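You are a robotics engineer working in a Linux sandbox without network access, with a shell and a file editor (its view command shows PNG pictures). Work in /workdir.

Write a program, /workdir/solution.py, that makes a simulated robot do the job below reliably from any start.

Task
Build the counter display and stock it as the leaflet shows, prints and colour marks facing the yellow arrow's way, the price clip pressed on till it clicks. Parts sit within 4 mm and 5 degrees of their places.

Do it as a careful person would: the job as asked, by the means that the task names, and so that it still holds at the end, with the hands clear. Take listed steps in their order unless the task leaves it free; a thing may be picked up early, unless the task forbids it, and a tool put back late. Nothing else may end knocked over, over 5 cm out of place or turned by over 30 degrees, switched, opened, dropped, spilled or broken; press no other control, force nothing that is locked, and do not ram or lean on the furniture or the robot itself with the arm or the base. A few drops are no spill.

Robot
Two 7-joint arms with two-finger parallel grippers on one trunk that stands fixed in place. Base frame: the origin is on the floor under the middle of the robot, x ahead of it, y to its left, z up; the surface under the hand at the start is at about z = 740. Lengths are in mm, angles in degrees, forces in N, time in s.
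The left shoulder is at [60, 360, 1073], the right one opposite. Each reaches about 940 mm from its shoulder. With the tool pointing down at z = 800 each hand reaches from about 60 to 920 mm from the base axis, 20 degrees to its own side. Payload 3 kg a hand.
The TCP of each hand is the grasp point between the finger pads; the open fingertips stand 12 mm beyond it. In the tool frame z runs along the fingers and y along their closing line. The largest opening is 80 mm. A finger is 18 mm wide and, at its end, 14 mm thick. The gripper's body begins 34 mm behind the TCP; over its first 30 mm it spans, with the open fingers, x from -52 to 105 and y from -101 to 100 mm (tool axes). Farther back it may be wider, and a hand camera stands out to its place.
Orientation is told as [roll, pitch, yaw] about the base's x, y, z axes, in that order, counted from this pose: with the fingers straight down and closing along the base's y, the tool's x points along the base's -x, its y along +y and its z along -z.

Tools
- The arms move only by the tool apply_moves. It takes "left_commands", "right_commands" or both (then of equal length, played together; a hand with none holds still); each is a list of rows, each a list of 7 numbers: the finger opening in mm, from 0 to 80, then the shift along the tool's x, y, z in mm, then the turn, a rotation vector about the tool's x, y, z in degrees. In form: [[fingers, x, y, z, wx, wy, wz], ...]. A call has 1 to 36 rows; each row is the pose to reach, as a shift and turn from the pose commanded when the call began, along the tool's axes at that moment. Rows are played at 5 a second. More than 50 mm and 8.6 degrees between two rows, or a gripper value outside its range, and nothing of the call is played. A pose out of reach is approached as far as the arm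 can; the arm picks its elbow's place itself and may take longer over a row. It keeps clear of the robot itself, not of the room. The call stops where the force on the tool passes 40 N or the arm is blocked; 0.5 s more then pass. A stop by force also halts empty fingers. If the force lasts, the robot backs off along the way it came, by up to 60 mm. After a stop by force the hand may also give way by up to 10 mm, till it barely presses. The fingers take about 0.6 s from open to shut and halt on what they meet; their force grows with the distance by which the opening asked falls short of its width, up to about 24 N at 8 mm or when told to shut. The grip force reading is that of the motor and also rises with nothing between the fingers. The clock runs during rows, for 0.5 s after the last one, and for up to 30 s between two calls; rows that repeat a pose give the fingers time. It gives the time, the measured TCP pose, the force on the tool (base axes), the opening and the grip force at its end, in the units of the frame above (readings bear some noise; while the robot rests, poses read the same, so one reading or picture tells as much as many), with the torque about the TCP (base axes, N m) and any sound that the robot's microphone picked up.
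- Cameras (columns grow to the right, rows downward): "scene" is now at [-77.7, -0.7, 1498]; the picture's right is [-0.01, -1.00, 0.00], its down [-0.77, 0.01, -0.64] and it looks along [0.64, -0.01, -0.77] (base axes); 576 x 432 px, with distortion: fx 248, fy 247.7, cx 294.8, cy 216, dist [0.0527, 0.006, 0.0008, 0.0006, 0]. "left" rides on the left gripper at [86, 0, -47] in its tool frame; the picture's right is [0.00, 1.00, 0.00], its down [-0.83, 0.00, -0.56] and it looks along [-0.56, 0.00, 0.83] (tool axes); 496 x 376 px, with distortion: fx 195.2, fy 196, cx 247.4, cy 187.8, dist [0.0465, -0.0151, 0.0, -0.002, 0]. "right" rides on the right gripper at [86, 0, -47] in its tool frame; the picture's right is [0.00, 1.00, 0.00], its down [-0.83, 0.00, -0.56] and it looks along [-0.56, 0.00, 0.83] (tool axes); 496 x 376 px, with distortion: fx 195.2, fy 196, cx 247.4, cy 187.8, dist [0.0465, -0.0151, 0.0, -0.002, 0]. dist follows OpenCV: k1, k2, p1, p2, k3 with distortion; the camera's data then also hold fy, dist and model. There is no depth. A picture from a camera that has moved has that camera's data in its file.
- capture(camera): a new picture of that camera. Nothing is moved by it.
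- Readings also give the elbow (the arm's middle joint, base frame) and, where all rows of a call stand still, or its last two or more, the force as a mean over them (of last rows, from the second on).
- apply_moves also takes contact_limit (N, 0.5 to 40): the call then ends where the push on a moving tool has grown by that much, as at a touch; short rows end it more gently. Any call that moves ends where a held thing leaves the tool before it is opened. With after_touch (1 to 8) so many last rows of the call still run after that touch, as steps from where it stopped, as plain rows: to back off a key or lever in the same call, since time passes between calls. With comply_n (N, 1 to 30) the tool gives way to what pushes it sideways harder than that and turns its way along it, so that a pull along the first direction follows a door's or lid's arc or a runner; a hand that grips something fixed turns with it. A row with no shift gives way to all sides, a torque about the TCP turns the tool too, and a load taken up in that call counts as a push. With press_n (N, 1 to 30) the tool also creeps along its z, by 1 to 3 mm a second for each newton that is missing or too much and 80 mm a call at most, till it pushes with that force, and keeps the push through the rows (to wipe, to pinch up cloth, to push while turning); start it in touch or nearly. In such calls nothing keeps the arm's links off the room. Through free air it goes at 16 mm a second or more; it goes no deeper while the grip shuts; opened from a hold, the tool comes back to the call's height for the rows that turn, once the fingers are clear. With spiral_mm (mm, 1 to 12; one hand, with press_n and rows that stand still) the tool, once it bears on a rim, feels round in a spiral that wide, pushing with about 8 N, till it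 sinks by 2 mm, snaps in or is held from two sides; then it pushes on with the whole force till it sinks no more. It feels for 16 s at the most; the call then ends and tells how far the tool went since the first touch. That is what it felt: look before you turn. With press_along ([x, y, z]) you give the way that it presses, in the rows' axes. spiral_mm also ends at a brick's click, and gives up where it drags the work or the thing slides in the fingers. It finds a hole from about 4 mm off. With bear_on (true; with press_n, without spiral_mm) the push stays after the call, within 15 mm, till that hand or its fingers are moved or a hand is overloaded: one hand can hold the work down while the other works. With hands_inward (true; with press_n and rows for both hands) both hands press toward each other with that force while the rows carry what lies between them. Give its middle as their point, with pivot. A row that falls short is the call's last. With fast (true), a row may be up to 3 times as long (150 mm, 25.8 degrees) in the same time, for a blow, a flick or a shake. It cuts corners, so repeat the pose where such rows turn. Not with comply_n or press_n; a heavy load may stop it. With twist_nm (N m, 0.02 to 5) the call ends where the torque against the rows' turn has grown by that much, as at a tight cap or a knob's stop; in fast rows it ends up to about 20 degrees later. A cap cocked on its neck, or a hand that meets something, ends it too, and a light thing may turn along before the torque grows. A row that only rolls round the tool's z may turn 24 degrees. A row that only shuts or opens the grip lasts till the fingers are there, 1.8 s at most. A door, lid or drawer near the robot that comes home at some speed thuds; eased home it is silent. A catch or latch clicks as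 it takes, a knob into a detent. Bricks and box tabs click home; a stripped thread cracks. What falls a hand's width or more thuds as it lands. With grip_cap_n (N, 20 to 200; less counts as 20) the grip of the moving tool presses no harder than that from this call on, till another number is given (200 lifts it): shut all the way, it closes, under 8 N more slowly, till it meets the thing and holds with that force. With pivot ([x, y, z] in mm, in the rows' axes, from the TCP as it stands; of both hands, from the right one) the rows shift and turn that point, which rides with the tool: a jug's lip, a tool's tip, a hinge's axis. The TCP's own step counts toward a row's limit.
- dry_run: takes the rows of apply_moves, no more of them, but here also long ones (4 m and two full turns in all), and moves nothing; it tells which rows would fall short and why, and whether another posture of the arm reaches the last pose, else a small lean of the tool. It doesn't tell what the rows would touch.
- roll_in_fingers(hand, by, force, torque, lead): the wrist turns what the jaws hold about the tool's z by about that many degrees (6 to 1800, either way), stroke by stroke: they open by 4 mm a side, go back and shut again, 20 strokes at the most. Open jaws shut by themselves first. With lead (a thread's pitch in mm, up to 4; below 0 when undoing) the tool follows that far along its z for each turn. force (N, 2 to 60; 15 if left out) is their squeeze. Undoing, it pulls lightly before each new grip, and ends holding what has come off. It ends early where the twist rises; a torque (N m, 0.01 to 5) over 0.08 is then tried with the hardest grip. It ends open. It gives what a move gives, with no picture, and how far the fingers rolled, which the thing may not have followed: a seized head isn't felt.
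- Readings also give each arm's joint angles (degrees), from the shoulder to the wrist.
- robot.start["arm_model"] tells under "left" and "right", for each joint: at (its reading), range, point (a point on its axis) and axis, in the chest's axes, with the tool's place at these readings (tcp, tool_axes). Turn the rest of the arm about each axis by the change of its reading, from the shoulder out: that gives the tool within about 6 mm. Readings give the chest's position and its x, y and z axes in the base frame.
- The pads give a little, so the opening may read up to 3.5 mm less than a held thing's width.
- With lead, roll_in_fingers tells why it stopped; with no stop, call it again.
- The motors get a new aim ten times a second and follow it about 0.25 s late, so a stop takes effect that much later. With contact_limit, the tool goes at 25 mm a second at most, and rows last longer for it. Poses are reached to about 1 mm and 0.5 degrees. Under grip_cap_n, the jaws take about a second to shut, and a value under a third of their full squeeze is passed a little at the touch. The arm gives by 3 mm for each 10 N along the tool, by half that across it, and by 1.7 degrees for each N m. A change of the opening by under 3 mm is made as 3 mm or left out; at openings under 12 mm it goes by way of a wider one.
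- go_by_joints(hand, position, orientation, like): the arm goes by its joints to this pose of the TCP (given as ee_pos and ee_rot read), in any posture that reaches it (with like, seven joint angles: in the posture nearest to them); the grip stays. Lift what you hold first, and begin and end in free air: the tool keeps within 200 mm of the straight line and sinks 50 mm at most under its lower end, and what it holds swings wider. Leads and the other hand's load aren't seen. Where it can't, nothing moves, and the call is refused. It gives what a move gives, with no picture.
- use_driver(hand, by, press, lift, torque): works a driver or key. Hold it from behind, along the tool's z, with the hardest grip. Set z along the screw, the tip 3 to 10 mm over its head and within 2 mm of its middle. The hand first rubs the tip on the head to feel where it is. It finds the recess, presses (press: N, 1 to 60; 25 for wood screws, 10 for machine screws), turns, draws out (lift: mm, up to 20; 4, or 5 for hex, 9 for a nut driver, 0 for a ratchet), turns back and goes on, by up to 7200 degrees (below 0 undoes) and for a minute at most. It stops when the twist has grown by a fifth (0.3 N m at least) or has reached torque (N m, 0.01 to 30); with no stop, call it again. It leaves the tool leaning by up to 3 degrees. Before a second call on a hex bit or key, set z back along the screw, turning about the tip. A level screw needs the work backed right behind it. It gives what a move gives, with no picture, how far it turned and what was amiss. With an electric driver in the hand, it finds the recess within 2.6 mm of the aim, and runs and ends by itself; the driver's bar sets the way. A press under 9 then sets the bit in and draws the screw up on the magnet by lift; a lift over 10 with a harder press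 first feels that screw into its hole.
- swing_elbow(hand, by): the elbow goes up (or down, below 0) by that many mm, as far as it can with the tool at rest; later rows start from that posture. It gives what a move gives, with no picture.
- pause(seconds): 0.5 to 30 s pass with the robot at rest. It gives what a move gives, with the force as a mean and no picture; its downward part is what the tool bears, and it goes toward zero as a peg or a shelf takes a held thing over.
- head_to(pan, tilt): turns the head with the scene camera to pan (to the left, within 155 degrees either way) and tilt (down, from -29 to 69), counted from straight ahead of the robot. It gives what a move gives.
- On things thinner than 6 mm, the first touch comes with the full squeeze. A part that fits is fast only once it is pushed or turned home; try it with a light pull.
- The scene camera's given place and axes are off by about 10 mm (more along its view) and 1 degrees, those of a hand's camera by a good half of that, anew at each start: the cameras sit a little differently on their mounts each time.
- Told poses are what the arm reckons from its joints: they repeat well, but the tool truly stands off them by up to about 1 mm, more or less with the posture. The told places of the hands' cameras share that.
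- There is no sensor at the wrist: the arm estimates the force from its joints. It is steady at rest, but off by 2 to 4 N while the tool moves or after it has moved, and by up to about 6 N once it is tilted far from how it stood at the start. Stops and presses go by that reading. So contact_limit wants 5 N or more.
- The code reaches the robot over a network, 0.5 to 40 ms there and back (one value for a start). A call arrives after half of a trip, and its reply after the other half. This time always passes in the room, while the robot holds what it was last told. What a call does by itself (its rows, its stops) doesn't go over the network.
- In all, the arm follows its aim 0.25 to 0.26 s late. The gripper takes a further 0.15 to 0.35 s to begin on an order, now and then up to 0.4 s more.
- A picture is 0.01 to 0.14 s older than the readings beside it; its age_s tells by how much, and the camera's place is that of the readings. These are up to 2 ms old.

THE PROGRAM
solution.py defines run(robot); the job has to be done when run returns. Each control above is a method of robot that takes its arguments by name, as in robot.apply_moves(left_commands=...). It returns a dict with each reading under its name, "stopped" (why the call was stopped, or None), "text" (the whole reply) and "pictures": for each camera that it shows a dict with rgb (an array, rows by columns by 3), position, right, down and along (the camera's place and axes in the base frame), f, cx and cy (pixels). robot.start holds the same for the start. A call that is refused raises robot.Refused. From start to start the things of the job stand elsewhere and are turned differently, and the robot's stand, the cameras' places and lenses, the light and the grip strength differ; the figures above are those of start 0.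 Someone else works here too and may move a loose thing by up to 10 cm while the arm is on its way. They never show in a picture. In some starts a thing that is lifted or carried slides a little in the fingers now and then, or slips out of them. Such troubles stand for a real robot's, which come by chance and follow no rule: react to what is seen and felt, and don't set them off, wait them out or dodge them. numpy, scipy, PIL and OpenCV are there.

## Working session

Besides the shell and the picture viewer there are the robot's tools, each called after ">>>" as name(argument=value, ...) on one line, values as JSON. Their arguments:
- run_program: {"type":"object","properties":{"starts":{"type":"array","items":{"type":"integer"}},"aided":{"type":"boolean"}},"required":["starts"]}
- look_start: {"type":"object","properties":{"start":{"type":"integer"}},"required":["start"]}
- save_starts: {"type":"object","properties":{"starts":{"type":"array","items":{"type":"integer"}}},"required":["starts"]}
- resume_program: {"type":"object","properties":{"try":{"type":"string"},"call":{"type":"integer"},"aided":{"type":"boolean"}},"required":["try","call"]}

Start 0 reads:
time: 0.0
left_ee_pos: [638.2, 168.7, 1046.9]
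left_ee_rot: [0.0, 0.1, 0.0]
left_wrist_force: [0.0, 0.0, 0.0]
left_moment: [0.0, 0.0, 0.0]
left_grip_width: 80.0
left_finger_force: 0.1
left_joint angles: [11.9, 11.7, 6.9, 107.0, -1.5, 61.4, 19.3]
left_elbow: [198.9, 321.0, 1366.0]
right_ee_pos: [540.7, -264.2, 1069.3]
right_ee_rot: [0.0, 0.0, 0.0]
right_wrist_force: [0.0, 0.0, 0.0]
right_moment: [0.0, 0.0, 0.0]
right_grip_width: 80.0
right_finger_force: 0.0
right_joint angles: [5.7, -9.6, 5.4, 129.8, 1.0, 59.8, 10.5]
right_elbow: [87.0, -349.1, 1398.0]
chest position: [0.1, -0.1, 1073.2]
chest axes: [[1.0, 0.0, 0.0], [0.0, 1.0, 0.0], [0.0, 0.0, 1.0]]
head pan, tilt: [-0.5, 50.4]
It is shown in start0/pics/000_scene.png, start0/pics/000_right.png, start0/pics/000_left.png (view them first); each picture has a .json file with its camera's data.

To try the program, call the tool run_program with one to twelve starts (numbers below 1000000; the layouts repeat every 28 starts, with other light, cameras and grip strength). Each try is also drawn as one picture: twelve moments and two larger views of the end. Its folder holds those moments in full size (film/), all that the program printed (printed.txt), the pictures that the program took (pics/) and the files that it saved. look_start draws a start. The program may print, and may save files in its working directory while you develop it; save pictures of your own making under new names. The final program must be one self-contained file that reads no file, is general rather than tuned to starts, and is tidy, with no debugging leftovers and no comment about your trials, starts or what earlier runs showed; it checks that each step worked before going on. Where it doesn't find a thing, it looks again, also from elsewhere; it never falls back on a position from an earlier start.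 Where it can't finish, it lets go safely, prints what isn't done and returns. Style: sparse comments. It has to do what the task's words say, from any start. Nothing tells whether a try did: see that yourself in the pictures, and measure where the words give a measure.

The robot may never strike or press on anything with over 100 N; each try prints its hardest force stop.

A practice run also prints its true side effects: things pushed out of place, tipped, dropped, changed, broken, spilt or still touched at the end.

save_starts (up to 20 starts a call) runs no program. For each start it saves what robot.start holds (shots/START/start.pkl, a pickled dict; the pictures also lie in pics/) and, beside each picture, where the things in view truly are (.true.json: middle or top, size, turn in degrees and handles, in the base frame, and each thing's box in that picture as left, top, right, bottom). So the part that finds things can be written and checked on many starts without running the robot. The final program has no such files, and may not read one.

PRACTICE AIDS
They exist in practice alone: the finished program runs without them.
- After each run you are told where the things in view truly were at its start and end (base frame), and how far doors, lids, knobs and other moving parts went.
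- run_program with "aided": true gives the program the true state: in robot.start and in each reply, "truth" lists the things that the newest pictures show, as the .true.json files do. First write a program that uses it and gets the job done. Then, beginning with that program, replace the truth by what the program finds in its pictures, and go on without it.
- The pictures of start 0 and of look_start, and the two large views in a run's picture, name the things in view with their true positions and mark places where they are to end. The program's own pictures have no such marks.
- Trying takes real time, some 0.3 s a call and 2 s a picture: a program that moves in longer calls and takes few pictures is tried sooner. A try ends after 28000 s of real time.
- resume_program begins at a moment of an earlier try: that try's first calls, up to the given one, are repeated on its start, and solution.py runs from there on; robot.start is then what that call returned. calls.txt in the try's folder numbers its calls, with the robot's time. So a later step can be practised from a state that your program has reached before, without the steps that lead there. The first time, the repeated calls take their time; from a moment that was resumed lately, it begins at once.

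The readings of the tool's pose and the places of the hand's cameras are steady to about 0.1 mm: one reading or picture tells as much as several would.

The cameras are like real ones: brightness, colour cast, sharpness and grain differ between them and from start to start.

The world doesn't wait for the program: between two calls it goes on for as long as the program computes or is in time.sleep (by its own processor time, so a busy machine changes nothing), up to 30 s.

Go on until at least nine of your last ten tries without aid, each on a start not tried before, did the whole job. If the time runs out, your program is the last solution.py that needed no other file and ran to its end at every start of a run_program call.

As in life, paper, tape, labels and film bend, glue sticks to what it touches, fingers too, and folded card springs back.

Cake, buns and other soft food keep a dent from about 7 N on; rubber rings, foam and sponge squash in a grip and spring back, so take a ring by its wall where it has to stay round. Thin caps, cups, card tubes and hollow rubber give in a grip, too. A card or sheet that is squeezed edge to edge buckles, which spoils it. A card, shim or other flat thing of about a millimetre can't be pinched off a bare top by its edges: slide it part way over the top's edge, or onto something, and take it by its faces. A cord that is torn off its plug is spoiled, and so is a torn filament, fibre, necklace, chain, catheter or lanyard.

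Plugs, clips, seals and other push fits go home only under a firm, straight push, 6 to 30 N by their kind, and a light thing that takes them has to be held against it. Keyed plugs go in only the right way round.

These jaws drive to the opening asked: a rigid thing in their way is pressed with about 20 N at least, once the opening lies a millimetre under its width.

```bash
cd /workdir; ls -laR . | head -50; cat start0/pics/*.json; nproc; python3 -V
```

```text
.:
total 16
drwxr-xr-x  4 agent agent 4096 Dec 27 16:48 .
drwxr-xr-x 22 root  root  4096 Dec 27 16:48 ..
drwxr-xr-x  2 agent agent 4096 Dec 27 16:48 pics
drwxr-xr-x  3 agent agent 4096 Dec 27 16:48 start0

./pics:
total 8
drwxr-xr-x 2 agent agent 4096 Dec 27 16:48 .
drwxr-xr-x 4 agent agent 4096 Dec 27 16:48 ..

./start0:
total 12
drwxr-xr-x 3 agent agent 4096 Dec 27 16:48 .
drwxr-xr-x 4 agent agent 4096 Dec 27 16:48 ..
drwxr-xr-x 2 agent agent 4096 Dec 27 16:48 pics

./start0/pics:
total 932
drwxr-xr-x 2 agent agent   4096 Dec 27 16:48 .
drwxr-xr-x 3 agent agent   4096 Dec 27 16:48 ..
-rw-r--r-- 1 agent agent    269 Jan  1  1970 000_left.json
-rw-r--r-- 1 agent agent 227414 Jan  1  1970 000_left.png
-rw-r--r-- 1 agent agent    268 Jan  1  1970 000_right.json
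-rw-r--r-- 1 agent agent 295090 Jan  1  1970 000_right.png
-rw-r--r-- 1 agent agent    263 Jan  1  1970 000_scene.json
-rw-r--r-- 1 agent agent 405274 Jan  1  1970 000_scene.png
{"position": [552.2, 169.1, 1093.5], "right": [-0.0006, 1.0, -0.0007], "down": [0.8274, 0.001, 0.5616], "along": [0.5616, -0.0002, -0.8274], "f": 195.2, "cx": 247.4, "cy": 187.8, "fy": 196.0, "dist": [0.0465, -0.0151, 0.0, -0.002, 0], "model": "radial", "age_s": 0.029}{"position": [454.9, -263.9, 1117.3], "right": [-0.0007, 1.0, -0.0006], "down": [0.8267, 0.0009, 0.5626], "along": [0.5626, -0.0, -0.8267], "f": 195.2, "cx": 247.4, "cy": 187.8, "fy": 196.0, "dist": [0.0465, -0.0151, 0.0, -0.002, 0], "model": "radial", "age_s": 0.048}{"position": [-77.7, -0.7, 1498.0], "right": [-0.0089, -1.0, 0.0], "down": [-0.77, 0.0069, -0.638], "along": [0.638, -0.0057, -0.77], "f": 248.0, "cx": 294.8, "cy": 216.0, "fy": 247.7, "dist": [0.0527, 0.006, 0.0008, 0.0006, 0], "model": "radial", "age_s": 0.043}2
Python 3.13.15
```

View /workdir/start0/pics/000_scene.png

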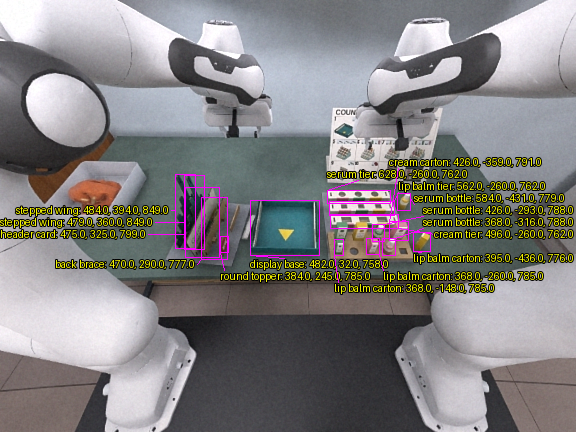

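View /workdir/start0/pics/000_right.png

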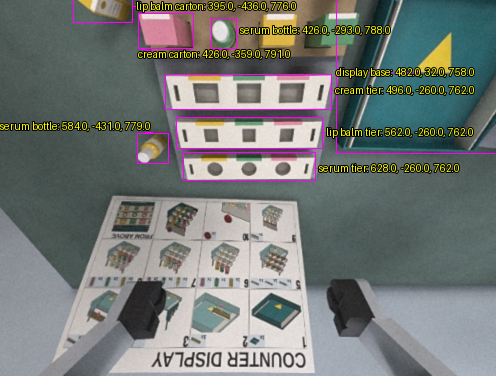

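View /workdir/start0/pics/000_left.png

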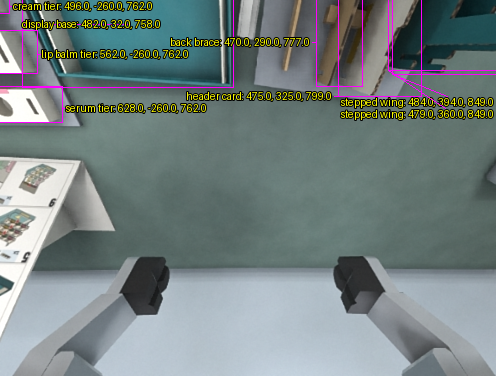

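>>> save_starts(starts=[0,1,2,3,4,5,6,7,8,9,10,11,12,13,14,15,16,17,18,19])

```text
shots/0: start.pkl, pics/000_scene.true.json, pics/000_right.true.json, pics/000_left.true.json
shots/1: start.pkl, pics/000_scene.true.json, pics/000_right.true.json, pics/000_left.true.json
shots/2: start.pkl, pics/000_scene.true.json, pics/000_right.true.json, pics/000_left.true.json
shots/3: start.pkl, pics/000_scene.true.json, pics/000_right.true.json, pics/000_left.true.json
shots/4: start.pkl, pics/000_scene.true.json, pics/000_right.true.json, pics/000_left.true.json
shots/5: start.pkl, pics/000_scene.true.json, pics/000_right.true.json, pics/000_left.true.json
shots/6: start.pkl, pics/000_scene.true.json, pics/000_right.true.json, pics/000_left.true.json
shots/7: start.pkl, pics/000_scene.true.json, pics/000_right.true.json, pics/000_left.true.json
shots/8: start.pkl, pics/000_scene.true.json, pics/000_right.true.json, pics/000_left.true.json
shots/9: start.pkl, pics/000_scene.true.json, pics/000_right.true.json, pics/000_left.true.json
shots/10: start.pkl, pics/000_scene.true.json, pics/000_right.true.json, pics/000_left.true.json
shots/11: start.pkl, pics/000_scene.true.json, pics/000_right.true.json, pics/000_left.true.json
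shots/12: start.pkl, pics/000_scene.true.json, pics/000_right.true.json, pics/000_left.true.json
shots/13: start.pkl, pics/000_scene.true.json, pics/000_right.true.json, pics/000_left.true.json
shots/14: start.pkl, pics/000_scene.true.json, pics/000_right.true.json, pics/000_left.true.json
shots/15: start.pkl, pics/000_scene.true.json, pics/000_right.true.json, pics/000_left.true.json
shots/16: start.pkl, pics/000_scene.true.json, pics/000_right.true.json, pics/000_left.true.json
shots/17: start.pkl, pics/000_scene.true.json, pics/000_right.true.json, pics/000_left.true.json
shots/18: start.pkl, pics/000_scene.true.json, pics/000_right.true.json, pics/000_left.true.json
shots/19: start.pkl, pics/000_scene.true.json, pics/000_right.true.json, pics/000_left.true.json
```

>>> look_start(start=1)

```text
time: 0.0
left_ee_pos: [656.4, 186.0, 1082.5]
left_ee_rot: [0.0, 0.0, 0.0]
left_wrist_force: [0.0, 0.0, 0.0]
left_moment: [0.0, 0.0, 0.0]
left_grip_width: 80.0
left_finger_force: 0.1
left_joint angles: [11.3, 12.3, 5.4, 100.8, -1.2, 66.9, 17.1]
left_elbow: [203.2, 323.0, 1364.0]
right_ee_pos: [555.8, -304.5, 991.0]
right_ee_rot: [0.0, 0.0, 0.0]
right_wrist_force: [0.0, 0.0, 0.0]
right_moment: [0.0, 0.0, 0.0]
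right_grip_width: 80.0
right_finger_force: 0.2
right_joint angles: [5.2, -2.4, 1.1, 134.2, 0.1, 48.2, 6.3]
right_elbow: [128.9, -352.1, 1392.0]
chest position: [-0.3, -0.1, 1073.1]
chest axes: [[1.0, 0.0004, 0.0], [-0.0004, 1.0, 0.0], [0.0, 0.0, 1.0]]
head pan, tilt: [-3.2, 53.2]
pictures: runs/002_start1/pics/000_scene.png, runs/002_start1/pics/000_right.png, runs/002_start1/pics/000_left.png
```

```bash
cd /workdir; ls -R shots/0; cat shots/0/pics/000_scene.true.json; echo; python3 -c "
import pickle
d=pickle.load(open('shots/0/start.pkl','rb'))
for k,v in d.items():
    if k=='pictures':
        for c,p in v.items(): print(c,{a:(b if a!='rgb' else b.shape) for a,b in p.items()})
    else: print(k,':',v)
"
```

```text
shots/0:
pics
start.pkl

shots/0/pics:
000_left.json
000_left.png
000_left.true.json
000_right.json
000_right.png
000_right.true.json
000_scene.json
000_scene.png
000_scene.true.json
{"time_s": 0.0, "things": [{"name": "display base", "centre": [482.0, 32.0, 758.0], "size": [235.0, 221.0, 36.0], "yaw": -92.0, "tilt": 0, "foot_top_z": [740.0, 776.0], "box": [250, 200, 319, 255]}, {"name": "stepped wing", "centre": [484.0, 394.0, 849.0], "size": [4.0, 187.0, 200.0], "yaw": -97.0, "tilt": 0, "foot_top_z": [749.0, 949.0], "box": [175, 174, 195, 248]}, {"name": "stepped wing", "centre": [479.0, 360.0, 849.0], "size": [4.0, 187.0, 200.0], "yaw": -97.0, "tilt": 0, "foot_top_z": [749.0, 949.0], "box": [184, 175, 204, 249]}, {"name": "back brace", "centre": [470.0, 290.0, 777.0], "size": [246.0, 4.0, 56.0], "yaw": -7.0, "tilt": 0, "foot_top_z": [749.0, 805.0], "box": [201, 197, 227, 259]}, {"name": "header card", "centre": [475.0, 325.0, 799.0], "size": [246.0, 4.0, 100.0], "yaw": -7.0, "tilt": 0, "foot_top_z": [749.0, 849.0], "box": [185, 187, 219, 257]}, {"name":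 "round topper", "centre": [384.0, 245.0, 785.0], "size": [56.0, 11.0, 56.0], "yaw": -7.0, "tilt": 1, "foot_top_z": [757.0, 813.0], "box": [220, 236, 228, 252]}, {"name": "lip balm tier", "centre": [562.0, -260.0, 762.0], "size": [246.0, 46.0, 26.0], "yaw": -90.0, "tilt": 0, "foot_top_z": [749.0, 775.0], "box": [329, 201, 394, 215]}, {"name": "lip balm carton", "centre": [368.0, -260.0, 785.0], "size": [22.0, 22.0, 72.0], "yaw": -90.0, "tilt": 0, "foot_top_z": [749.0, 821.0], "box": [366, 238, 379, 254]}, {"name": "lip balm carton", "centre": [368.0, -148.0, 785.0], "size": [22.0, 22.0, 72.0], "yaw": -90.0, "tilt": 0, "foot_top_z": [749.0, 821.0], "box": [334, 239, 343, 255]}, {"name": "lip balm carton", "centre": [395.0, -436.0, 776.0], "size": [22.0, 22.0, 72.0], "yaw": 140.0, "tilt": 0, "foot_top_z": [740.0, 812.0], "box": [413, 232, 430, 251]}, {"name": "serum tier", "centre": [628.0, -260.0, 762.0], "size": [246.0, 46.0, 26.0], "yaw": -90.0, "tilt": 0, "foot_top_z": [749.0, 775.0], "box": [327, 190, 390, 203]}, {"name": "serum bottle", "centre": [368.0, -316.0, 788.0], "size": [28.0, 28.0, 78.0], "yaw": -90.0, "tilt": 0, "foot_top_z": [749.0, 827.0], "box": [382, 238, 395, 255]}, {"name": "serum bottle", "centre": [426.0, -293.0, 788.0], "size": [28.0, 28.0, 78.0], "yaw": -90.0, "tilt": 0, "foot_top_z": [749.0, 827.0], "box": [372, 224, 384, 241]}, {"name": "serum bottle", "centre": [584.0, -431.0, 779.0], "size": [28.0, 28.0, 78.0], "yaw": -147.0, "tilt": 0, "foot_top_z": [740.0, 818.0], "box": [397, 193, 410, 210]}, {"name": "cream tier", "centre": [496.0, -260.0, 762.0], "size": [246.0, 46.0, 26.0], "yaw": -90.0, "tilt": 0, "foot_top_z": [749.0, 775.0], "box": [330, 214, 398, 228]}, {"name": "cream carton", "centre": [426.0, -359.0, 791.0], "size": [36.0, 26.0, 84.0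], "yaw": -90.0, "tilt": 0, "foot_top_z": [749.0, 833.0], "box": [389, 221, 408, 240]}]}
stopped : None
text : time: 0.0
left_ee_pos: [638.2, 168.7, 1046.9]
left_ee_rot: [0.0, 0.1, 0.0]
left_wrist_force: [0.0, 0.0, 0.0]
left_moment: [0.0, 0.0, 0.0]
left_grip_width: 80.0
left_finger_force: 0.1
left_joint angles: [11.9, 11.7, 6.9, 107.0, -1.5, 61.4, 19.3]
left_elbow: [198.9, 321.0, 1366.0]
right_ee_pos: [540.7, -264.2, 1069.3]
right_ee_rot: [0.0, 0.0, 0.0]
right_wrist_force: [0.0, 0.0, 0.0]
right_moment: [0.0, 0.0, 0.0]
right_grip_width: 80.0
right_finger_force: 0.0
right_joint angles: [5.7, -9.6, 5.4, 129.8, 1.0, 59.8, 10.5]
right_elbow: [87.0, -349.1, 1398.0]
chest position: [0.1, -0.1, 1073.2]
chest axes: [[1.0, 0.0, 0.0], [0.0, 1.0, 0.0], [0.0, 0.0, 1.0]]
head pan, tilt: [-0.5, 50.4]
time : 0.0
left_ee_pos : [638.2, 168.7, 1046.9]
left_ee_rot : [0.0, 0.1, 0.0]
left_wrist_force : [0.0, 0.0, 0.0]
left_moment : [0.0, 0.0, 0.0]
left_grip_width : 80.0
left_finger_force : 0.1
left_joint angles : [11.9, 11.7, 6.9, 107.0, -1.5, 61.4, 19.3]
left_elbow : [198.9, 321.0, 1366.0]
right_ee_pos : [540.7, -264.2, 1069.3]
right_ee_rot : [0.0, 0.0, 0.0]
right_wrist_force : [0.0, 0.0, 0.0]
right_moment : [0.0, 0.0, 0.0]
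right_grip_width : 80.0
right_finger_force : 0.0
right_joint angles : [5.7, -9.6, 5.4, 129.8, 1.0, 59.8, 10.5]
right_elbow : [87.0, -349.1, 1398.0]
chest position : [0.1, -0.1, 1073.2]
chest axes : [[1.0, 0.0, 0.0], [0.0, 1.0, 0.0], [0.0, 0.0, 1.0]]
head pan, tilt : [-0.5, 50.4]
scene {'position': array([-7.770e+01, -7.000e-01,  1.498e+03]), 'right': array([-0.0089, -1.    ,  0.    ]), 'down': array([-0.77  ,  0.0069, -0.638 ]), 'along': array([ 0.638 , -0.0057, -0.77  ]), 'f': 248.0, 'cx': 294.8, 'cy': 216.0, 'fy': 247.7, 'dist': array([0.0527, 0.006 , 0.0008, 0.0006, 0.    ]), 'model': 'radial', 'age_s': 0.043, 'rgb': (432, 576, 3)}
right {'position': array([ 454.9, -263.9, 1117.3]), 'right': array([-7.e-04,  1.e+00, -6.e-04]), 'down': array([0.8267, 0.0009, 0.5626]), 'along': array([ 0.5626, -0.    , -0.8267]), 'f': 195.2, 'cx': 247.4, 'cy': 187.8, 'fy': 196.0, 'dist': array([ 0.0465, -0.0151,  0.    , -0.002 ,  0.    ]), 'model': 'radial', 'age_s': 0.048, 'rgb': (376, 496, 3)}
left {'position': array([ 552.2,  169.1, 1093.5]), 'right': array([-6.e-04,  1.e+00, -7.e-04]), 'down': array([0.8274, 0.001 , 0.5616]), 'along': array([ 5.616e-01, -2.000e-04, -8.274e-01]), 'f': 195.2, 'cx': 247.4, 'cy': 187.8, 'fy': 196.0, 'dist': array([ 0.0465, -0.0151,  0.    , -0.002 ,  0.    ]), 'model': 'radial', 'age_s': 0.029, 'rgb': (376, 496, 3)}
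arm_model : {'left': {'at': [11.88, 11.72, 6.86, 107.05, -1.53, 61.36, 19.31], 'range': [[-164.0, 164.0], [-99.0, 99.0], [-164.0, 164.0], [6.0, 174.0], [-164.0, 164.0], [-33.0, 179.0], [-209.0, 119.0]], 'point': [[60.0, 360.0, 0.0], [60.0, 360.0, 0.0], [122.8, 346.8, 309.4], [199.3, 320.6, 292.8], [555.2, 198.0, 180.9], [555.2, 198.0, 180.9], [638.2, 168.8, 73.8]], 'axis': [[0.0, 0.0, -1.0], [0.2058, 0.9786, 0.0], [-0.1988, 0.0418, -0.9792], [0.3188, 0.9475, -0.0243], [-0.8278, 0.2908, 0.4798], [0.331, 0.9436, -0.0009], [0.0009, 0.0006, 1.0]], 'slides': [False, False, False, False, False, False, False], 'tcp': [638.1, 168.7, -26.2], 'tool_axes': [[-1.0, 0.0004, 0.0009], [0.0004, 1.0, -0.0006], [-0.0009, -0.0006, -1.0]]}, 'right': {'at': [5.66, -9.64, 5.42, 129.82, 1.03, 59.77, 10.51], 'range': [[-164.0, 164.0], [-99.0, 99.0], [-164.0, 164.0], [6.0, 174.0], [-164.0, 164.0], [-33.0, 179.0], [-209.0, 119.0]], 'point': [[60.0, -360.0, 0.0], [60.0, -360.0, 0.0], [7.3, -365.2, 311.5], [87.1, -349.5, 325.3], [454.0, -280.1, 203.3], [454.0, -280.1, 203.3], [540.6, -264.1, 96.3]], 'axis': [[0.0, 0.0, 1.0], [-0.0986, 0.9951, 0.0], [-0.1666, -0.0165, 0.9859], [-0.1909, 0.9815, -0.0158], [0.8497, 0.1572, -0.5032], [-0.1821, 0.9833, -0.0003], [0.0003, -0.0003, -1.0]], 'slides': [False, False, False, False, False, False, False], 'tcp': [540.6, -264.1, -3.7], 'tool_axes': [[-1.0, 0.0003, -0.0003], [0.0003, 1.0, -0.0003], [0.0003, -0.0003, -1.0]]}}
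```

View /workdir/runs/002_start1/pics/000_scene.png

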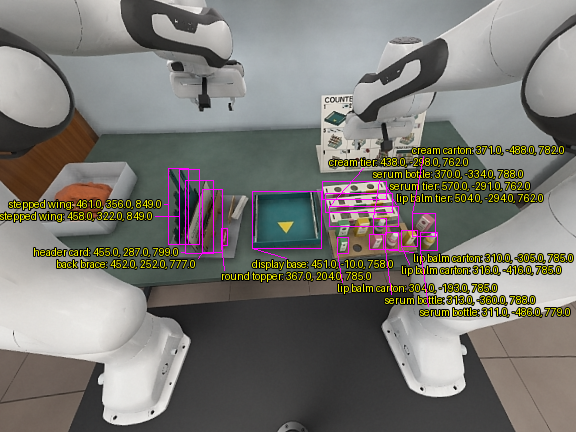

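```bash
cd /workdir; mkdir -p v; cat > tools.py <<'E'
import pickle, cv2, numpy as np, json
def ld(s): return pickle.load(open(f'/workdir/shots/{s}/start.pkl','rb'))
def sv(name,rgb,k=1,crop=None,rot=False):
    if crop: rgb=rgb[crop[1]:crop[3],crop[0]:crop[2]]
    if rot: rgb=rgb[::-1,::-1]
    im=cv2.resize(np.ascontiguousarray(rgb),None,fx=k,fy=k,interpolation=cv2.INTER_CUBIC)
    cv2.imwrite(f'/workdir/v/{name}.png',im[...,::-1])
E
python3 -c "
from tools import *
d=ld(0)
sv('a',d['pictures']['scene']['rgb'],5,(160,90,460,290))
sv('b',d['pictures']['right']['rgb'],3,None,True)
for s in range(20):
    t=json.load(open(f'shots/{s}/pics/000_scene.true.json'))['things']
    print(s, [(x['name'],[int(c) for c in x['centre']],int(x['yaw'])) for x in t])
"
```

```text
0 [('display base', [482, 32, 758], -92), ('stepped wing', [484, 394, 849], -97), ('stepped wing', [479, 360, 849], -97), ('back brace', [470, 290, 777], -7), ('header card', [475, 325, 799], -7), ('round topper', [384, 245, 785], -7), ('lip balm tier', [562, -260, 762], -90), ('lip balm carton', [368, -260, 785], -90), ('lip balm carton', [368, -148, 785], -90), ('lip balm carton', [395, -436, 776], 140), ('serum tier', [628, -260, 762], -90), ('serum bottle', [368, -316, 788], -90), ('serum bottle', [426, -293, 788], -90), ('serum bottle', [584, -431, 779], -147), ('cream tier', [496, -260, 762], -90), ('cream carton', [426, -359, 791], -90)]
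1 [('display base', [451, -10, 758], -90), ('stepped wing', [461, 356, 849], -95), ('stepped wing', [458, 322, 849], -95), ('back brace', [452, 252, 777], -5), ('header card', [455, 287, 799], -5), ('round topper', [367, 204, 785], -5), ('lip balm tier', [504, -294, 762], -87), ('lip balm carton', [310, -305, 785], -87), ('lip balm carton', [304, -193, 785], -87), ('lip balm carton', [316, -416, 785], -87), ('serum tier', [570, -291, 762], -87), ('serum bottle', [313, -360, 788], -87), ('serum bottle', [370, -334, 788], -87), ('serum bottle', [311, -486, 779], -48), ('cream tier', [438, -298, 762], -87), ('cream carton', [371, -488, 782], -152)]
2 [('display base', [452, 150, 758], -91), ('stepped wing', [465, 507, 849], -101), ('stepped wing', [459, 474, 849], -101), ('back brace', [445, 405, 777], -11), ('header card', [452, 439, 799], -11), ('round topper', [356, 366, 785], -11), ('lip balm tier', [503, -145, 762], -89), ('lip balm carton', [309, -149, 785], -89), ('lip balm carton', [307, -37, 785], -89), ('lip balm carton', [311, -261, 785], -89), ('serum tier', [569, -144, 762], -89), ('serum bottle', [310, -205, 788], -89), ('serum bottle', [368, -181, 788], -89), ('serum bottle', [308, -93, 788], -89), ('cream tier', [437, -146, 762], -89), ('cream carton', [379, -337, 782], 161)]
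3 [('display base', [432, 21, 758], -89), ('stepped wing', [416, 392, 849], -83), ('stepped wing', [420, 358, 849], -83), ('back brace', [427, 288, 777], 7), ('header card', [423, 323, 799], 7), ('round topper', [354, 224, 785], 7), ('lip balm tier', [512, -260, 762], -90), ('lip balm carton', [318, -260, 785], -90), ('lip balm carton', [318, -148, 785], -90), ('lip balm carton', [364, -460, 751], 173), ('serum tier', [578, -260, 762], -90), ('serum bottle', [318, -316, 788], -90), ('serum bottle', [376, -293, 788], -90), ('serum bottle', [318, -204, 788], -90), ('cream tier', [446, -260, 762], -90), ('cream carton', [289, -433, 782], 84)]
4 [('display base', [543, 72, 758], -92), ('stepped wing', [499, 441, 849], -89), ('stepped wing', [500, 406, 849], -89), ('back brace', [500, 336, 777], 1), ('header card', [500, 371, 799], 1), ('round topper', [420, 280, 785], 1), ('lip balm tier', [612, -210, 762], -90), ('lip balm carton', [418, -210, 785], -90), ('lip balm carton', [418, -98, 785], -90), ('lip balm carton', [418, -322, 785], -90), ('serum tier', [678, -210, 762], -90), ('serum bottle', [418, -266, 788], -90), ('serum bottle', [476, -243, 788], -90), ('serum bottle', [418, -154, 788], -90), ('cream tier', [546, -210, 762], -90), ('cream carton', [505, -378, 782], -31)]
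5 [('display base', [672, -13, 758], -101), ('stepped wing', [665, 363, 849], -99), ('stepped wing', [660, 329, 849], -99), ('back brace', [649, 260, 777], -9), ('header card', [654, 295, 799], -9), ('round topper', [562, 218, 785], -9), ('lip balm tier', [712, -310, 762], -90), ('lip balm carton', [518, -310, 785], -90), ('lip balm carton', [518, -198, 785], -90), ('lip balm carton', [559, -515, 751], 1), ('serum tier', [778, -310, 762], -90), ('serum bottle', [518, -366, 788], -90), ('serum bottle', [576, -343, 788], -90), ('serum bottle', [682, -485, 779], -120), ('cream tier', [646, -310, 762], -90), ('cream carton', [484, -483, 782], -163)]
6 [('display base', [553, 61, 758], -8), ('stepped wing', [592, 404, 849], -89), ('stepped wing', [593, 369, 849], -89), ('back brace', [593, 299, 777], 1), ('header card', [592, 334, 799], 1), ('round topper', [513, 243, 785], 1), ('lip balm tier', [653, -242, 762], -86), ('lip balm carton', [460, -257, 785], -86), ('lip balm carton', [451, -146, 785], -86), ('lip balm carton', [443, -427, 776], -131), ('serum tier', [735, -323, 762], 102), ('serum bottle', [464, -313, 788], -86), ('serum bottle', [520, -286, 788], -86), ('serum bottle', [455, -201, 788], -86), ('cream tier', [587, -247, 762], -86), ('cream carton', [581, -461, 758], 77)]
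7 [('display base', [351, 92, 758], -83), ('stepped wing', [395, 478, 849], -92), ('stepped wing', [394, 443, 849], -92), ('back brace', [391, 373, 777], -2), ('header card', [392, 408, 799], -2), ('round topper', [309, 321, 785], -2), ('lip balm tier', [453, -203, 762], -89), ('lip balm carton', [259, -204, 785], -89), ('lip balm carton', [258, -92, 785], -89), ('lip balm carton', [288, -384, 776], -46), ('serum tier', [519, -202, 762], -89), ('serum bottle', [259, -260, 788], -89), ('serum bottle', [317, -237, 788], -89), ('serum bottle', [258, -148, 788], -89), ('cream tier', [387, -203, 762], -89), ('cream carton', [387, -389, 782], -130)]
8 [('display base', [526, 24, 758], -90), ('stepped wing', [547, 387, 849], -105), ('stepped wing', [538, 354, 849], -105), ('back brace', [519, 286, 777], -15), ('header card', [529, 320, 799], -15), ('round topper', [428, 254, 785], -15), ('lip balm tier', [604, -302, 762], -90), ('lip balm carton', [410, -304, 785], -90), ('lip balm carton', [409, -192, 785], -90), ('lip balm carton', [478, -480, 776], -109), ('serum tier', [670, -302, 762], -90), ('serum bottle', [411, -360, 788], -90), ('serum bottle', [469, -336, 788], -90), ('serum bottle', [410, -248, 788], -90), ('cream tier', [538, -303, 762], -90), ('cream carton', [537, -513, 753], -14)]
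9 [('display base', [423, 36, 758], 13), ('stepped wing', [375, 415, 849], -95), ('stepped wing', [372, 381, 849], -95), ('back brace', [366, 311, 777], -5), ('header card', [369, 346, 799], -5), ('round topper', [282, 262, 785], -5), ('lip balm tier', [462, -260, 762], -90), ('lip balm carton', [268, -260, 785], -90), ('lip balm carton', [268, -148, 785], -90), ('lip balm carton', [300, -463, 751], 13), ('serum tier', [528, -260, 762], -90), ('serum bottle', [268, -316, 788], -90), ('serum bottle', [326, -293, 788], -90), ('serum bottle', [268, -204, 788], -90), ('cream tier', [396, -260, 762], -90), ('cream carton', [326, -359, 791], -90)]
10 [('display base', [400, 140, 758], -90), ('stepped wing', [354, 520, 849], -80), ('stepped wing', [360, 484, 849], -80), ('back brace', [372, 415, 777], 10), ('header card', [366, 450, 799], 10), ('round topper', [302, 347, 785], 10), ('lip balm tier', [469, -149, 762], -90), ('lip balm carton', [275, -149, 785], -90), ('lip balm carton', [275, -37, 785], -90), ('lip balm carton', [234, -314, 776], -45), ('serum tier', [535, -149, 762], -90), ('serum bottle', [275, -205, 788], -90), ('serum bottle', [333, -182, 788], -90), ('serum bottle', [275, -93, 788], -90), ('cream tier', [397, -122, 762], 94), ('cream carton', [381, -334, 782], 160)]
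11 [('display base', [406, -47, 758], -97), ('stepped wing', [401, 307, 849], -89), ('stepped wing', [401, 273, 849], -89), ('back brace', [402, 202, 777], 1), ('header card', [401, 237, 799], 1), ('round topper', [322, 146, 785], 1), ('lip balm tier', [512, -360, 762], -90), ('lip balm carton', [318, -360, 785], -90), ('lip balm carton', [318, -248, 785], -90), ('lip balm carton', [361, -538, 776], -52), ('serum tier', [578, -360, 762], -90), ('serum bottle', [318, -416, 788], -90), ('serum bottle', [376, -393, 788], -90), ('serum bottle', [318, -304, 788], -90), ('cream tier', [446, -360, 762], -90), ('cream carton', [490, -535, 782], 60)]
12 [('display base', [527, 39, 758], -91), ('stepped wing', [499, 410, 849], -101), ('stepped wing', [493, 376, 849], -101), ('back brace', [480, 307, 777], -11), ('header card', [486, 341, 799], -11), ('round topper', [391, 267, 785], -11), ('lip balm tier', [562, -260, 762], -90), ('lip balm carton', [368, -260, 785], -90), ('lip balm carton', [368, -148, 785], -90), ('lip balm carton', [345, -434, 776], 162), ('serum tier', [628, -260, 762], -90), ('serum bottle', [368, -316, 788], -90), ('serum bottle', [426, -293, 788], -90), ('serum bottle', [415, -433, 779], -116), ('cream tier', [496, -260, 762], -90), ('cream carton', [476, -464, 753], -6)]
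13 [('display base', [531, 8, 758], -78), ('stepped wing', [551, 391, 849], -102), ('stepped wing', [543, 357, 849], -102), ('back brace', [528, 288, 777], -12), ('header card', [536, 322, 799], -12), ('round topper', [439, 251, 785], -12), ('lip balm tier', [598, -291, 762], -89), ('lip balm carton', [404, -295, 785], -89), ('lip balm carton', [402, -183, 785], -89), ('lip balm carton', [477, -469, 776], 39), ('serum tier', [664, -290, 762], -89), ('serum bottle', [405, -351, 788], -89), ('serum bottle', [463, -327, 788], -89), ('serum bottle', [403, -239, 788], -89), ('cream tier', [532, -293, 762], -89), ('cream carton', [601, -487, 782], 174)]
14 [('display base', [387, 79, 758], -180), ('stepped wing', [455, 466, 849], -93), ('stepped wing', [452, 431, 849], -93), ('back brace', [448, 361, 777], -3), ('header card', [450, 396, 799], -3), ('round topper', [364, 311, 785], -3), ('lip balm tier', [512, -210, 762], -90), ('lip balm carton', [318, -210, 785], -90), ('lip balm carton', [318, -98, 785], -90), ('lip balm carton', [432, -380, 776], 111), ('serum tier', [578, -210, 762], -90), ('serum bottle', [318, -266, 788], -90), ('serum bottle', [376, -243, 788], -90), ('serum bottle', [321, -409, 754], -180), ('cream tier', [446, -210, 762], -90), ('cream carton', [376, -309, 791], -90)]
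15 [('display base', [411, 61, 758], -1), ('stepped wing', [433, 422, 849], -104), ('stepped wing', [425, 390, 849], -104), ('back brace', [407, 322, 777], -14), ('header card', [416, 356, 799], -14), ('round topper', [316, 288, 785], -14), ('lip balm tier', [486, -256, 762], -91), ('lip balm carton', [292, -252, 785], -91), ('lip balm carton', [230, -244, 776], -83), ('lip balm carton', [290, -364, 785], -91), ('serum tier', [552, -257, 762], -91), ('serum bottle', [291, -308, 788], -91), ('serum bottle', [349, -286, 788], -91), ('serum bottle', [293, -196, 788], -91), ('cream tier', [420, -254, 762], -91), ('cream carton', [268, -439, 782], -135)]
16 [('display base', [500, 40, 758], -90), ('stepped wing', [495, 399, 849], -87), ('stepped wing', [497, 363, 849], -87), ('back brace', [500, 293, 777], 3), ('header card', [498, 328, 799], 3), ('round topper', [423, 234, 785], 3), ('lip balm tier', [550, -253, 762], -92), ('lip balm carton', [356, -245, 785], -92), ('lip balm carton', [361, -133, 785], -92), ('lip balm carton', [454, -454, 751], -170), ('serum tier', [616, -255, 762], -92), ('serum bottle', [354, -301, 788], -92), ('serum bottle', [413, -280, 788], -92), ('serum bottle', [358, -189, 788], -92), ('cream tier', [484, -250, 762], -92), ('cream carton', [358, -438, 782], 31)]
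17 [('display base', [513, 35, 758], -88), ('stepped wing', [474, 385, 849], -85), ('stepped wing', [477, 350, 849], -85), ('back brace', [482, 280, 777], 5), ('header card', [480, 315, 799], 5), ('round topper', [407, 218, 785], 5), ('lip balm tier', [562, -249, 762], -89), ('lip balm carton', [368, -252, 785], -89), ('lip balm carton', [366, -140, 785], -89), ('lip balm carton', [354, -428, 776], 91), ('serum tier', [628, -247, 762], -89), ('serum bottle', [369, -308, 788], -89), ('serum bottle', [427, -284, 788], -89), ('serum bottle', [367, -196, 788], -89), ('cream tier', [496, -250, 762], -89), ('cream carton', [426, -431, 782], 9)]
18 [('display base', [463, -4, 758], -2), ('stepped wing', [453, 360, 849], -93), ('stepped wing', [451, 325, 849], -93), ('back brace', [446, 255, 777], -3), ('header card', [448, 290, 799], -3), ('round topper', [363, 205, 785], -3), ('lip balm tier', [532, -310, 762], -90), ('lip balm carton', [338, -310, 785], -90), ('lip balm carton', [338, -198, 785], -90), ('lip balm carton', [277, -285, 776], -30), ('serum tier', [598, -310, 762], -90), ('serum bottle', [338, -366, 788], -90), ('serum bottle', [396, -343, 788], -90), ('serum bottle', [338, -254, 788], -90), ('cream tier', [466, -310, 762], -90), ('cream carton', [395, -531, 753], -180)]
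19 [('display base', [465, 137, 758], -87), ('stepped wing', [515, 534, 849], -102), ('stepped wing', [508, 500, 849], -102), ('back brace', [493, 431, 777], -12), ('header card', [500, 466, 799], -12), ('round topper', [403, 393, 785], -12), ('lip balm tier', [562, -160, 762], -90), ('lip balm carton', [368, -160, 785], -90), ('lip balm carton', [368, -48, 785], -90), ('lip balm carton', [359, -336, 776], 92), ('serum tier', [628, -160, 762], -90), ('serum bottle', [368, -216, 788], -90), ('serum bottle', [426, -193, 788], -90), ('serum bottle', [368, -104, 788], -90), ('cream tier', [496, -160, 762], -90), ('cream carton', [452, -380, 758], -116)]
```

View /workdir/v/a.png

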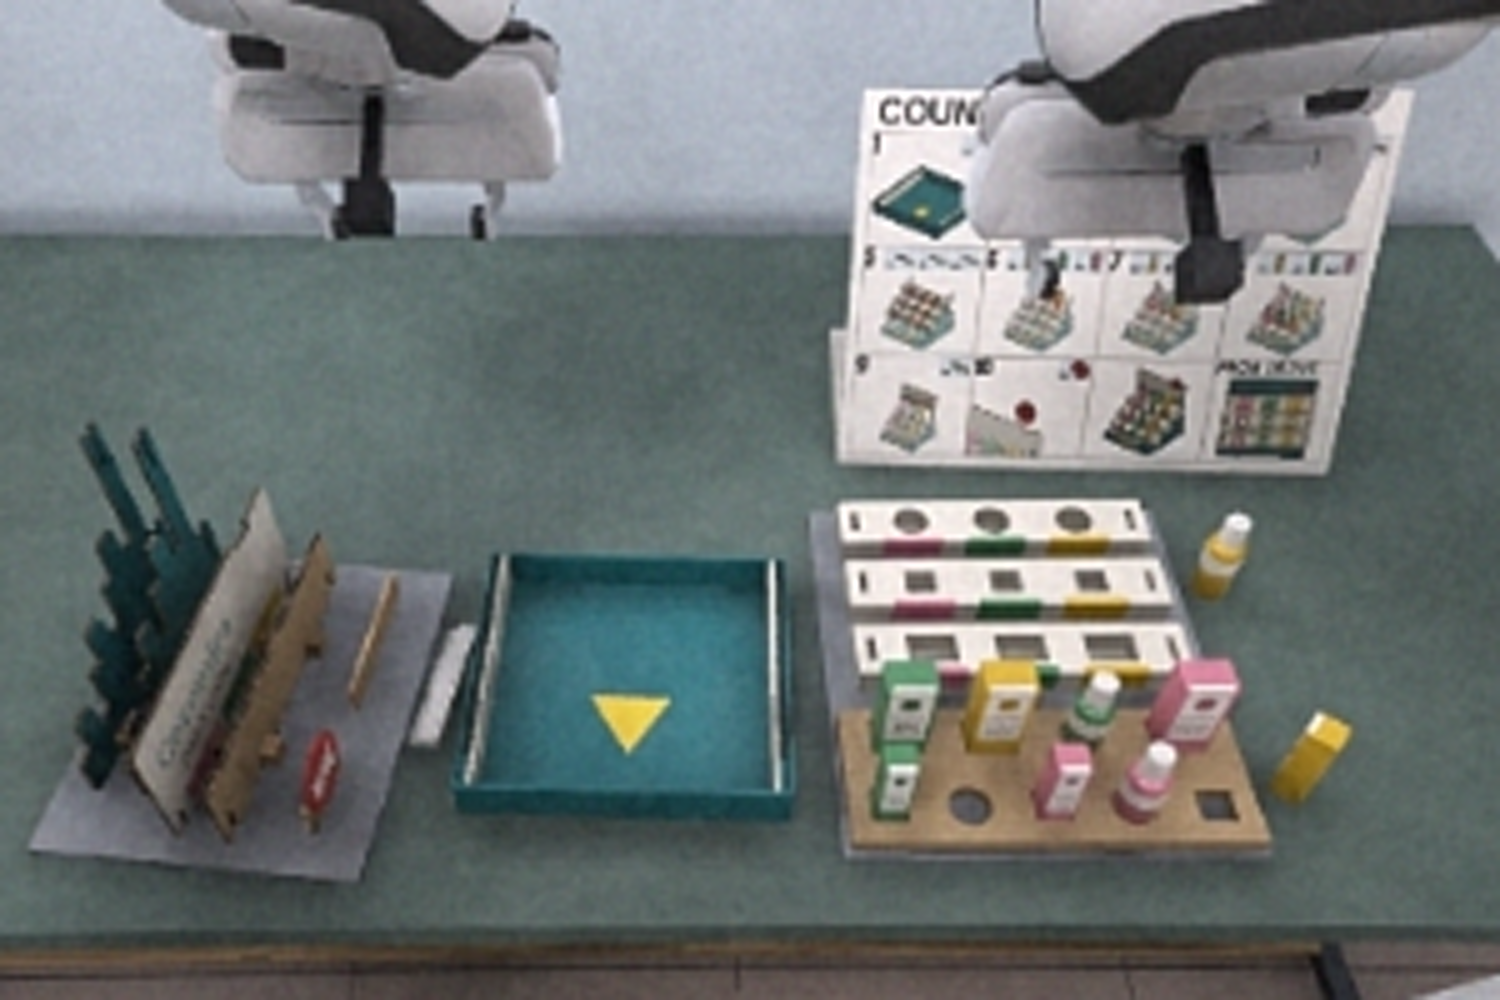

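View /workdir/v/b.png

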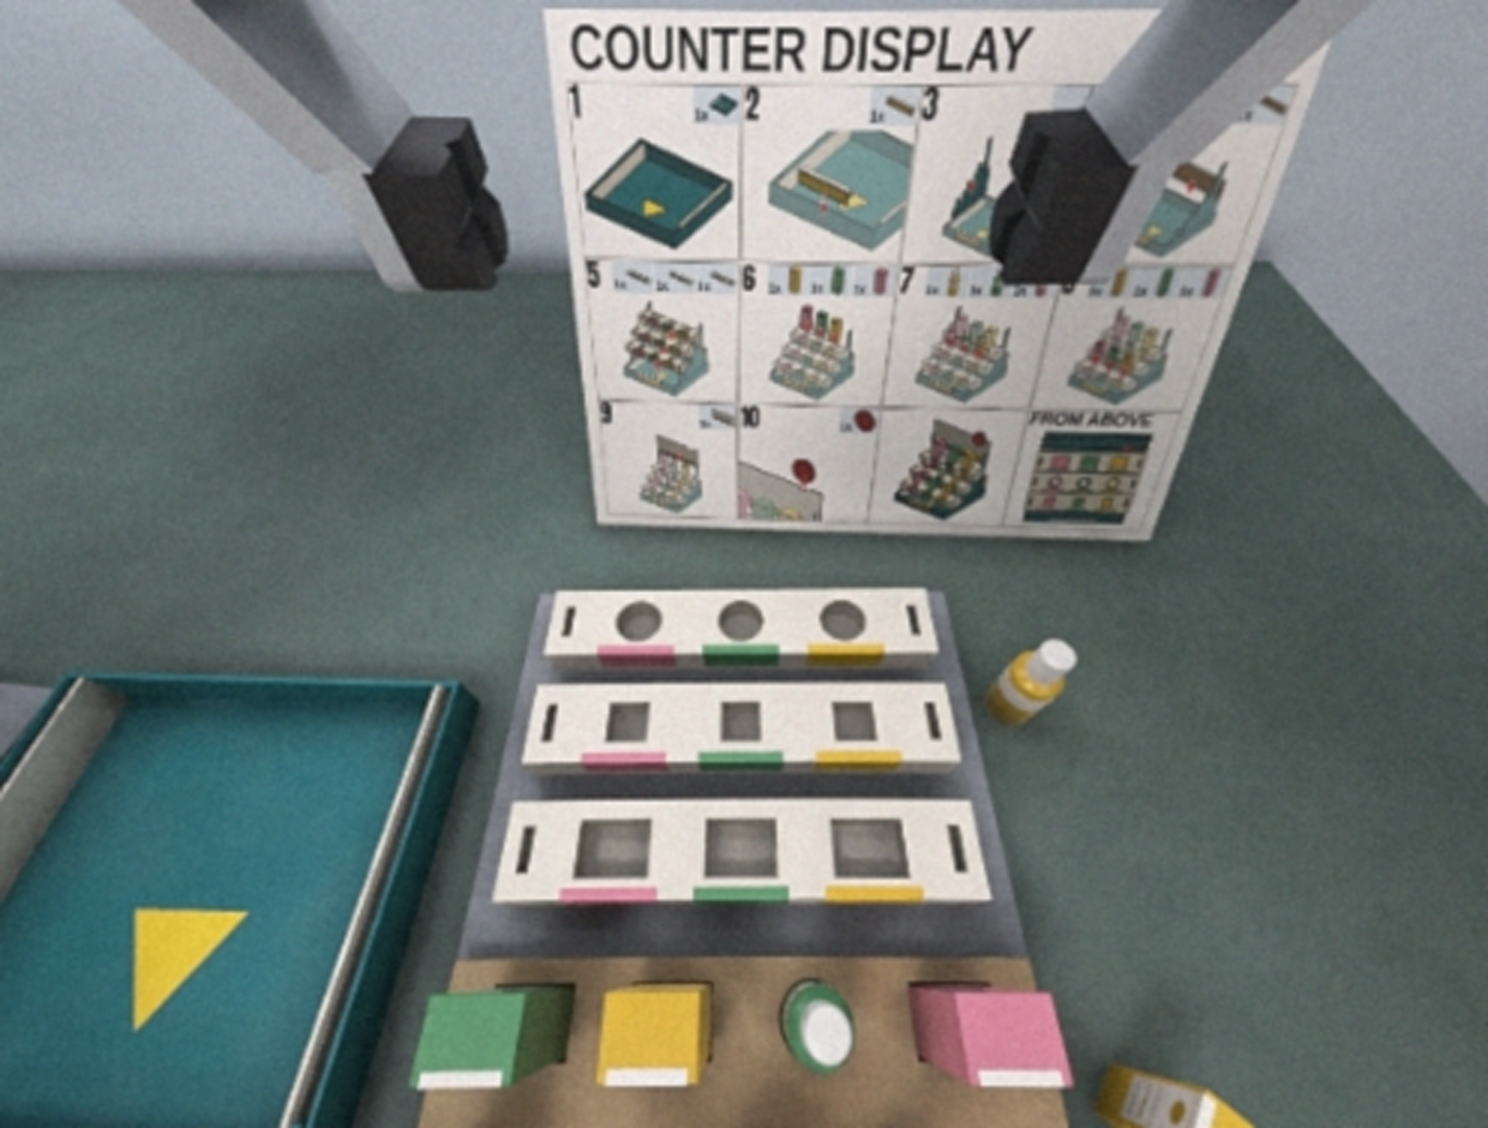

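>>> save_starts(starts=[20,21,22,23,24,25,26,27,28,29,30,31])

```text
shots/20: start.pkl, pics/000_scene.true.json, pics/000_right.true.json, pics/000_left.true.json
shots/21: start.pkl, pics/000_scene.true.json, pics/000_right.true.json, pics/000_left.true.json
shots/22: start.pkl, pics/000_scene.true.json, pics/000_right.true.json, pics/000_left.true.json
shots/23: start.pkl, pics/000_scene.true.json, pics/000_right.true.json, pics/000_left.true.json
shots/24: start.pkl, pics/000_scene.true.json, pics/000_right.true.json, pics/000_left.true.json
shots/25: start.pkl, pics/000_scene.true.json, pics/000_right.true.json, pics/000_left.true.json
shots/26: start.pkl, pics/000_scene.true.json, pics/000_right.true.json, pics/000_left.true.json
shots/27: start.pkl, pics/000_scene.true.json, pics/000_right.true.json, pics/000_left.true.json
shots/28: start.pkl, pics/000_scene.true.json, pics/000_right.true.json, pics/000_left.true.json
shots/29: start.pkl, pics/000_scene.true.json, pics/000_right.true.json, pics/000_left.true.json
shots/30: start.pkl, pics/000_scene.true.json, pics/000_right.true.json, pics/000_left.true.json
shots/31: start.pkl, pics/000_scene.true.json, pics/000_right.true.json, pics/000_left.true.json
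```

```bash
cd /workdir; python3 -c "
from tools import *
for g in range(4):
    ims=[]
    for s in range(g*8,g*8+8):
        d=ld(s); im=d['pictures']['scene']['rgb'][80:320,110:500].copy()
        im=cv2.resize(im,None,fx=2.3,fy=2.0,interpolation=cv2.INTER_CUBIC)
        cv2.putText(im,str(s),(10,40),0,1.3,(255,0,0),3)
        ims.append(im)
    sv(f'g{g}',np.vstack([np.hstack(ims[i:i+2]) for i in range(0,8,2)]))
"
```

```text
(no output)
```

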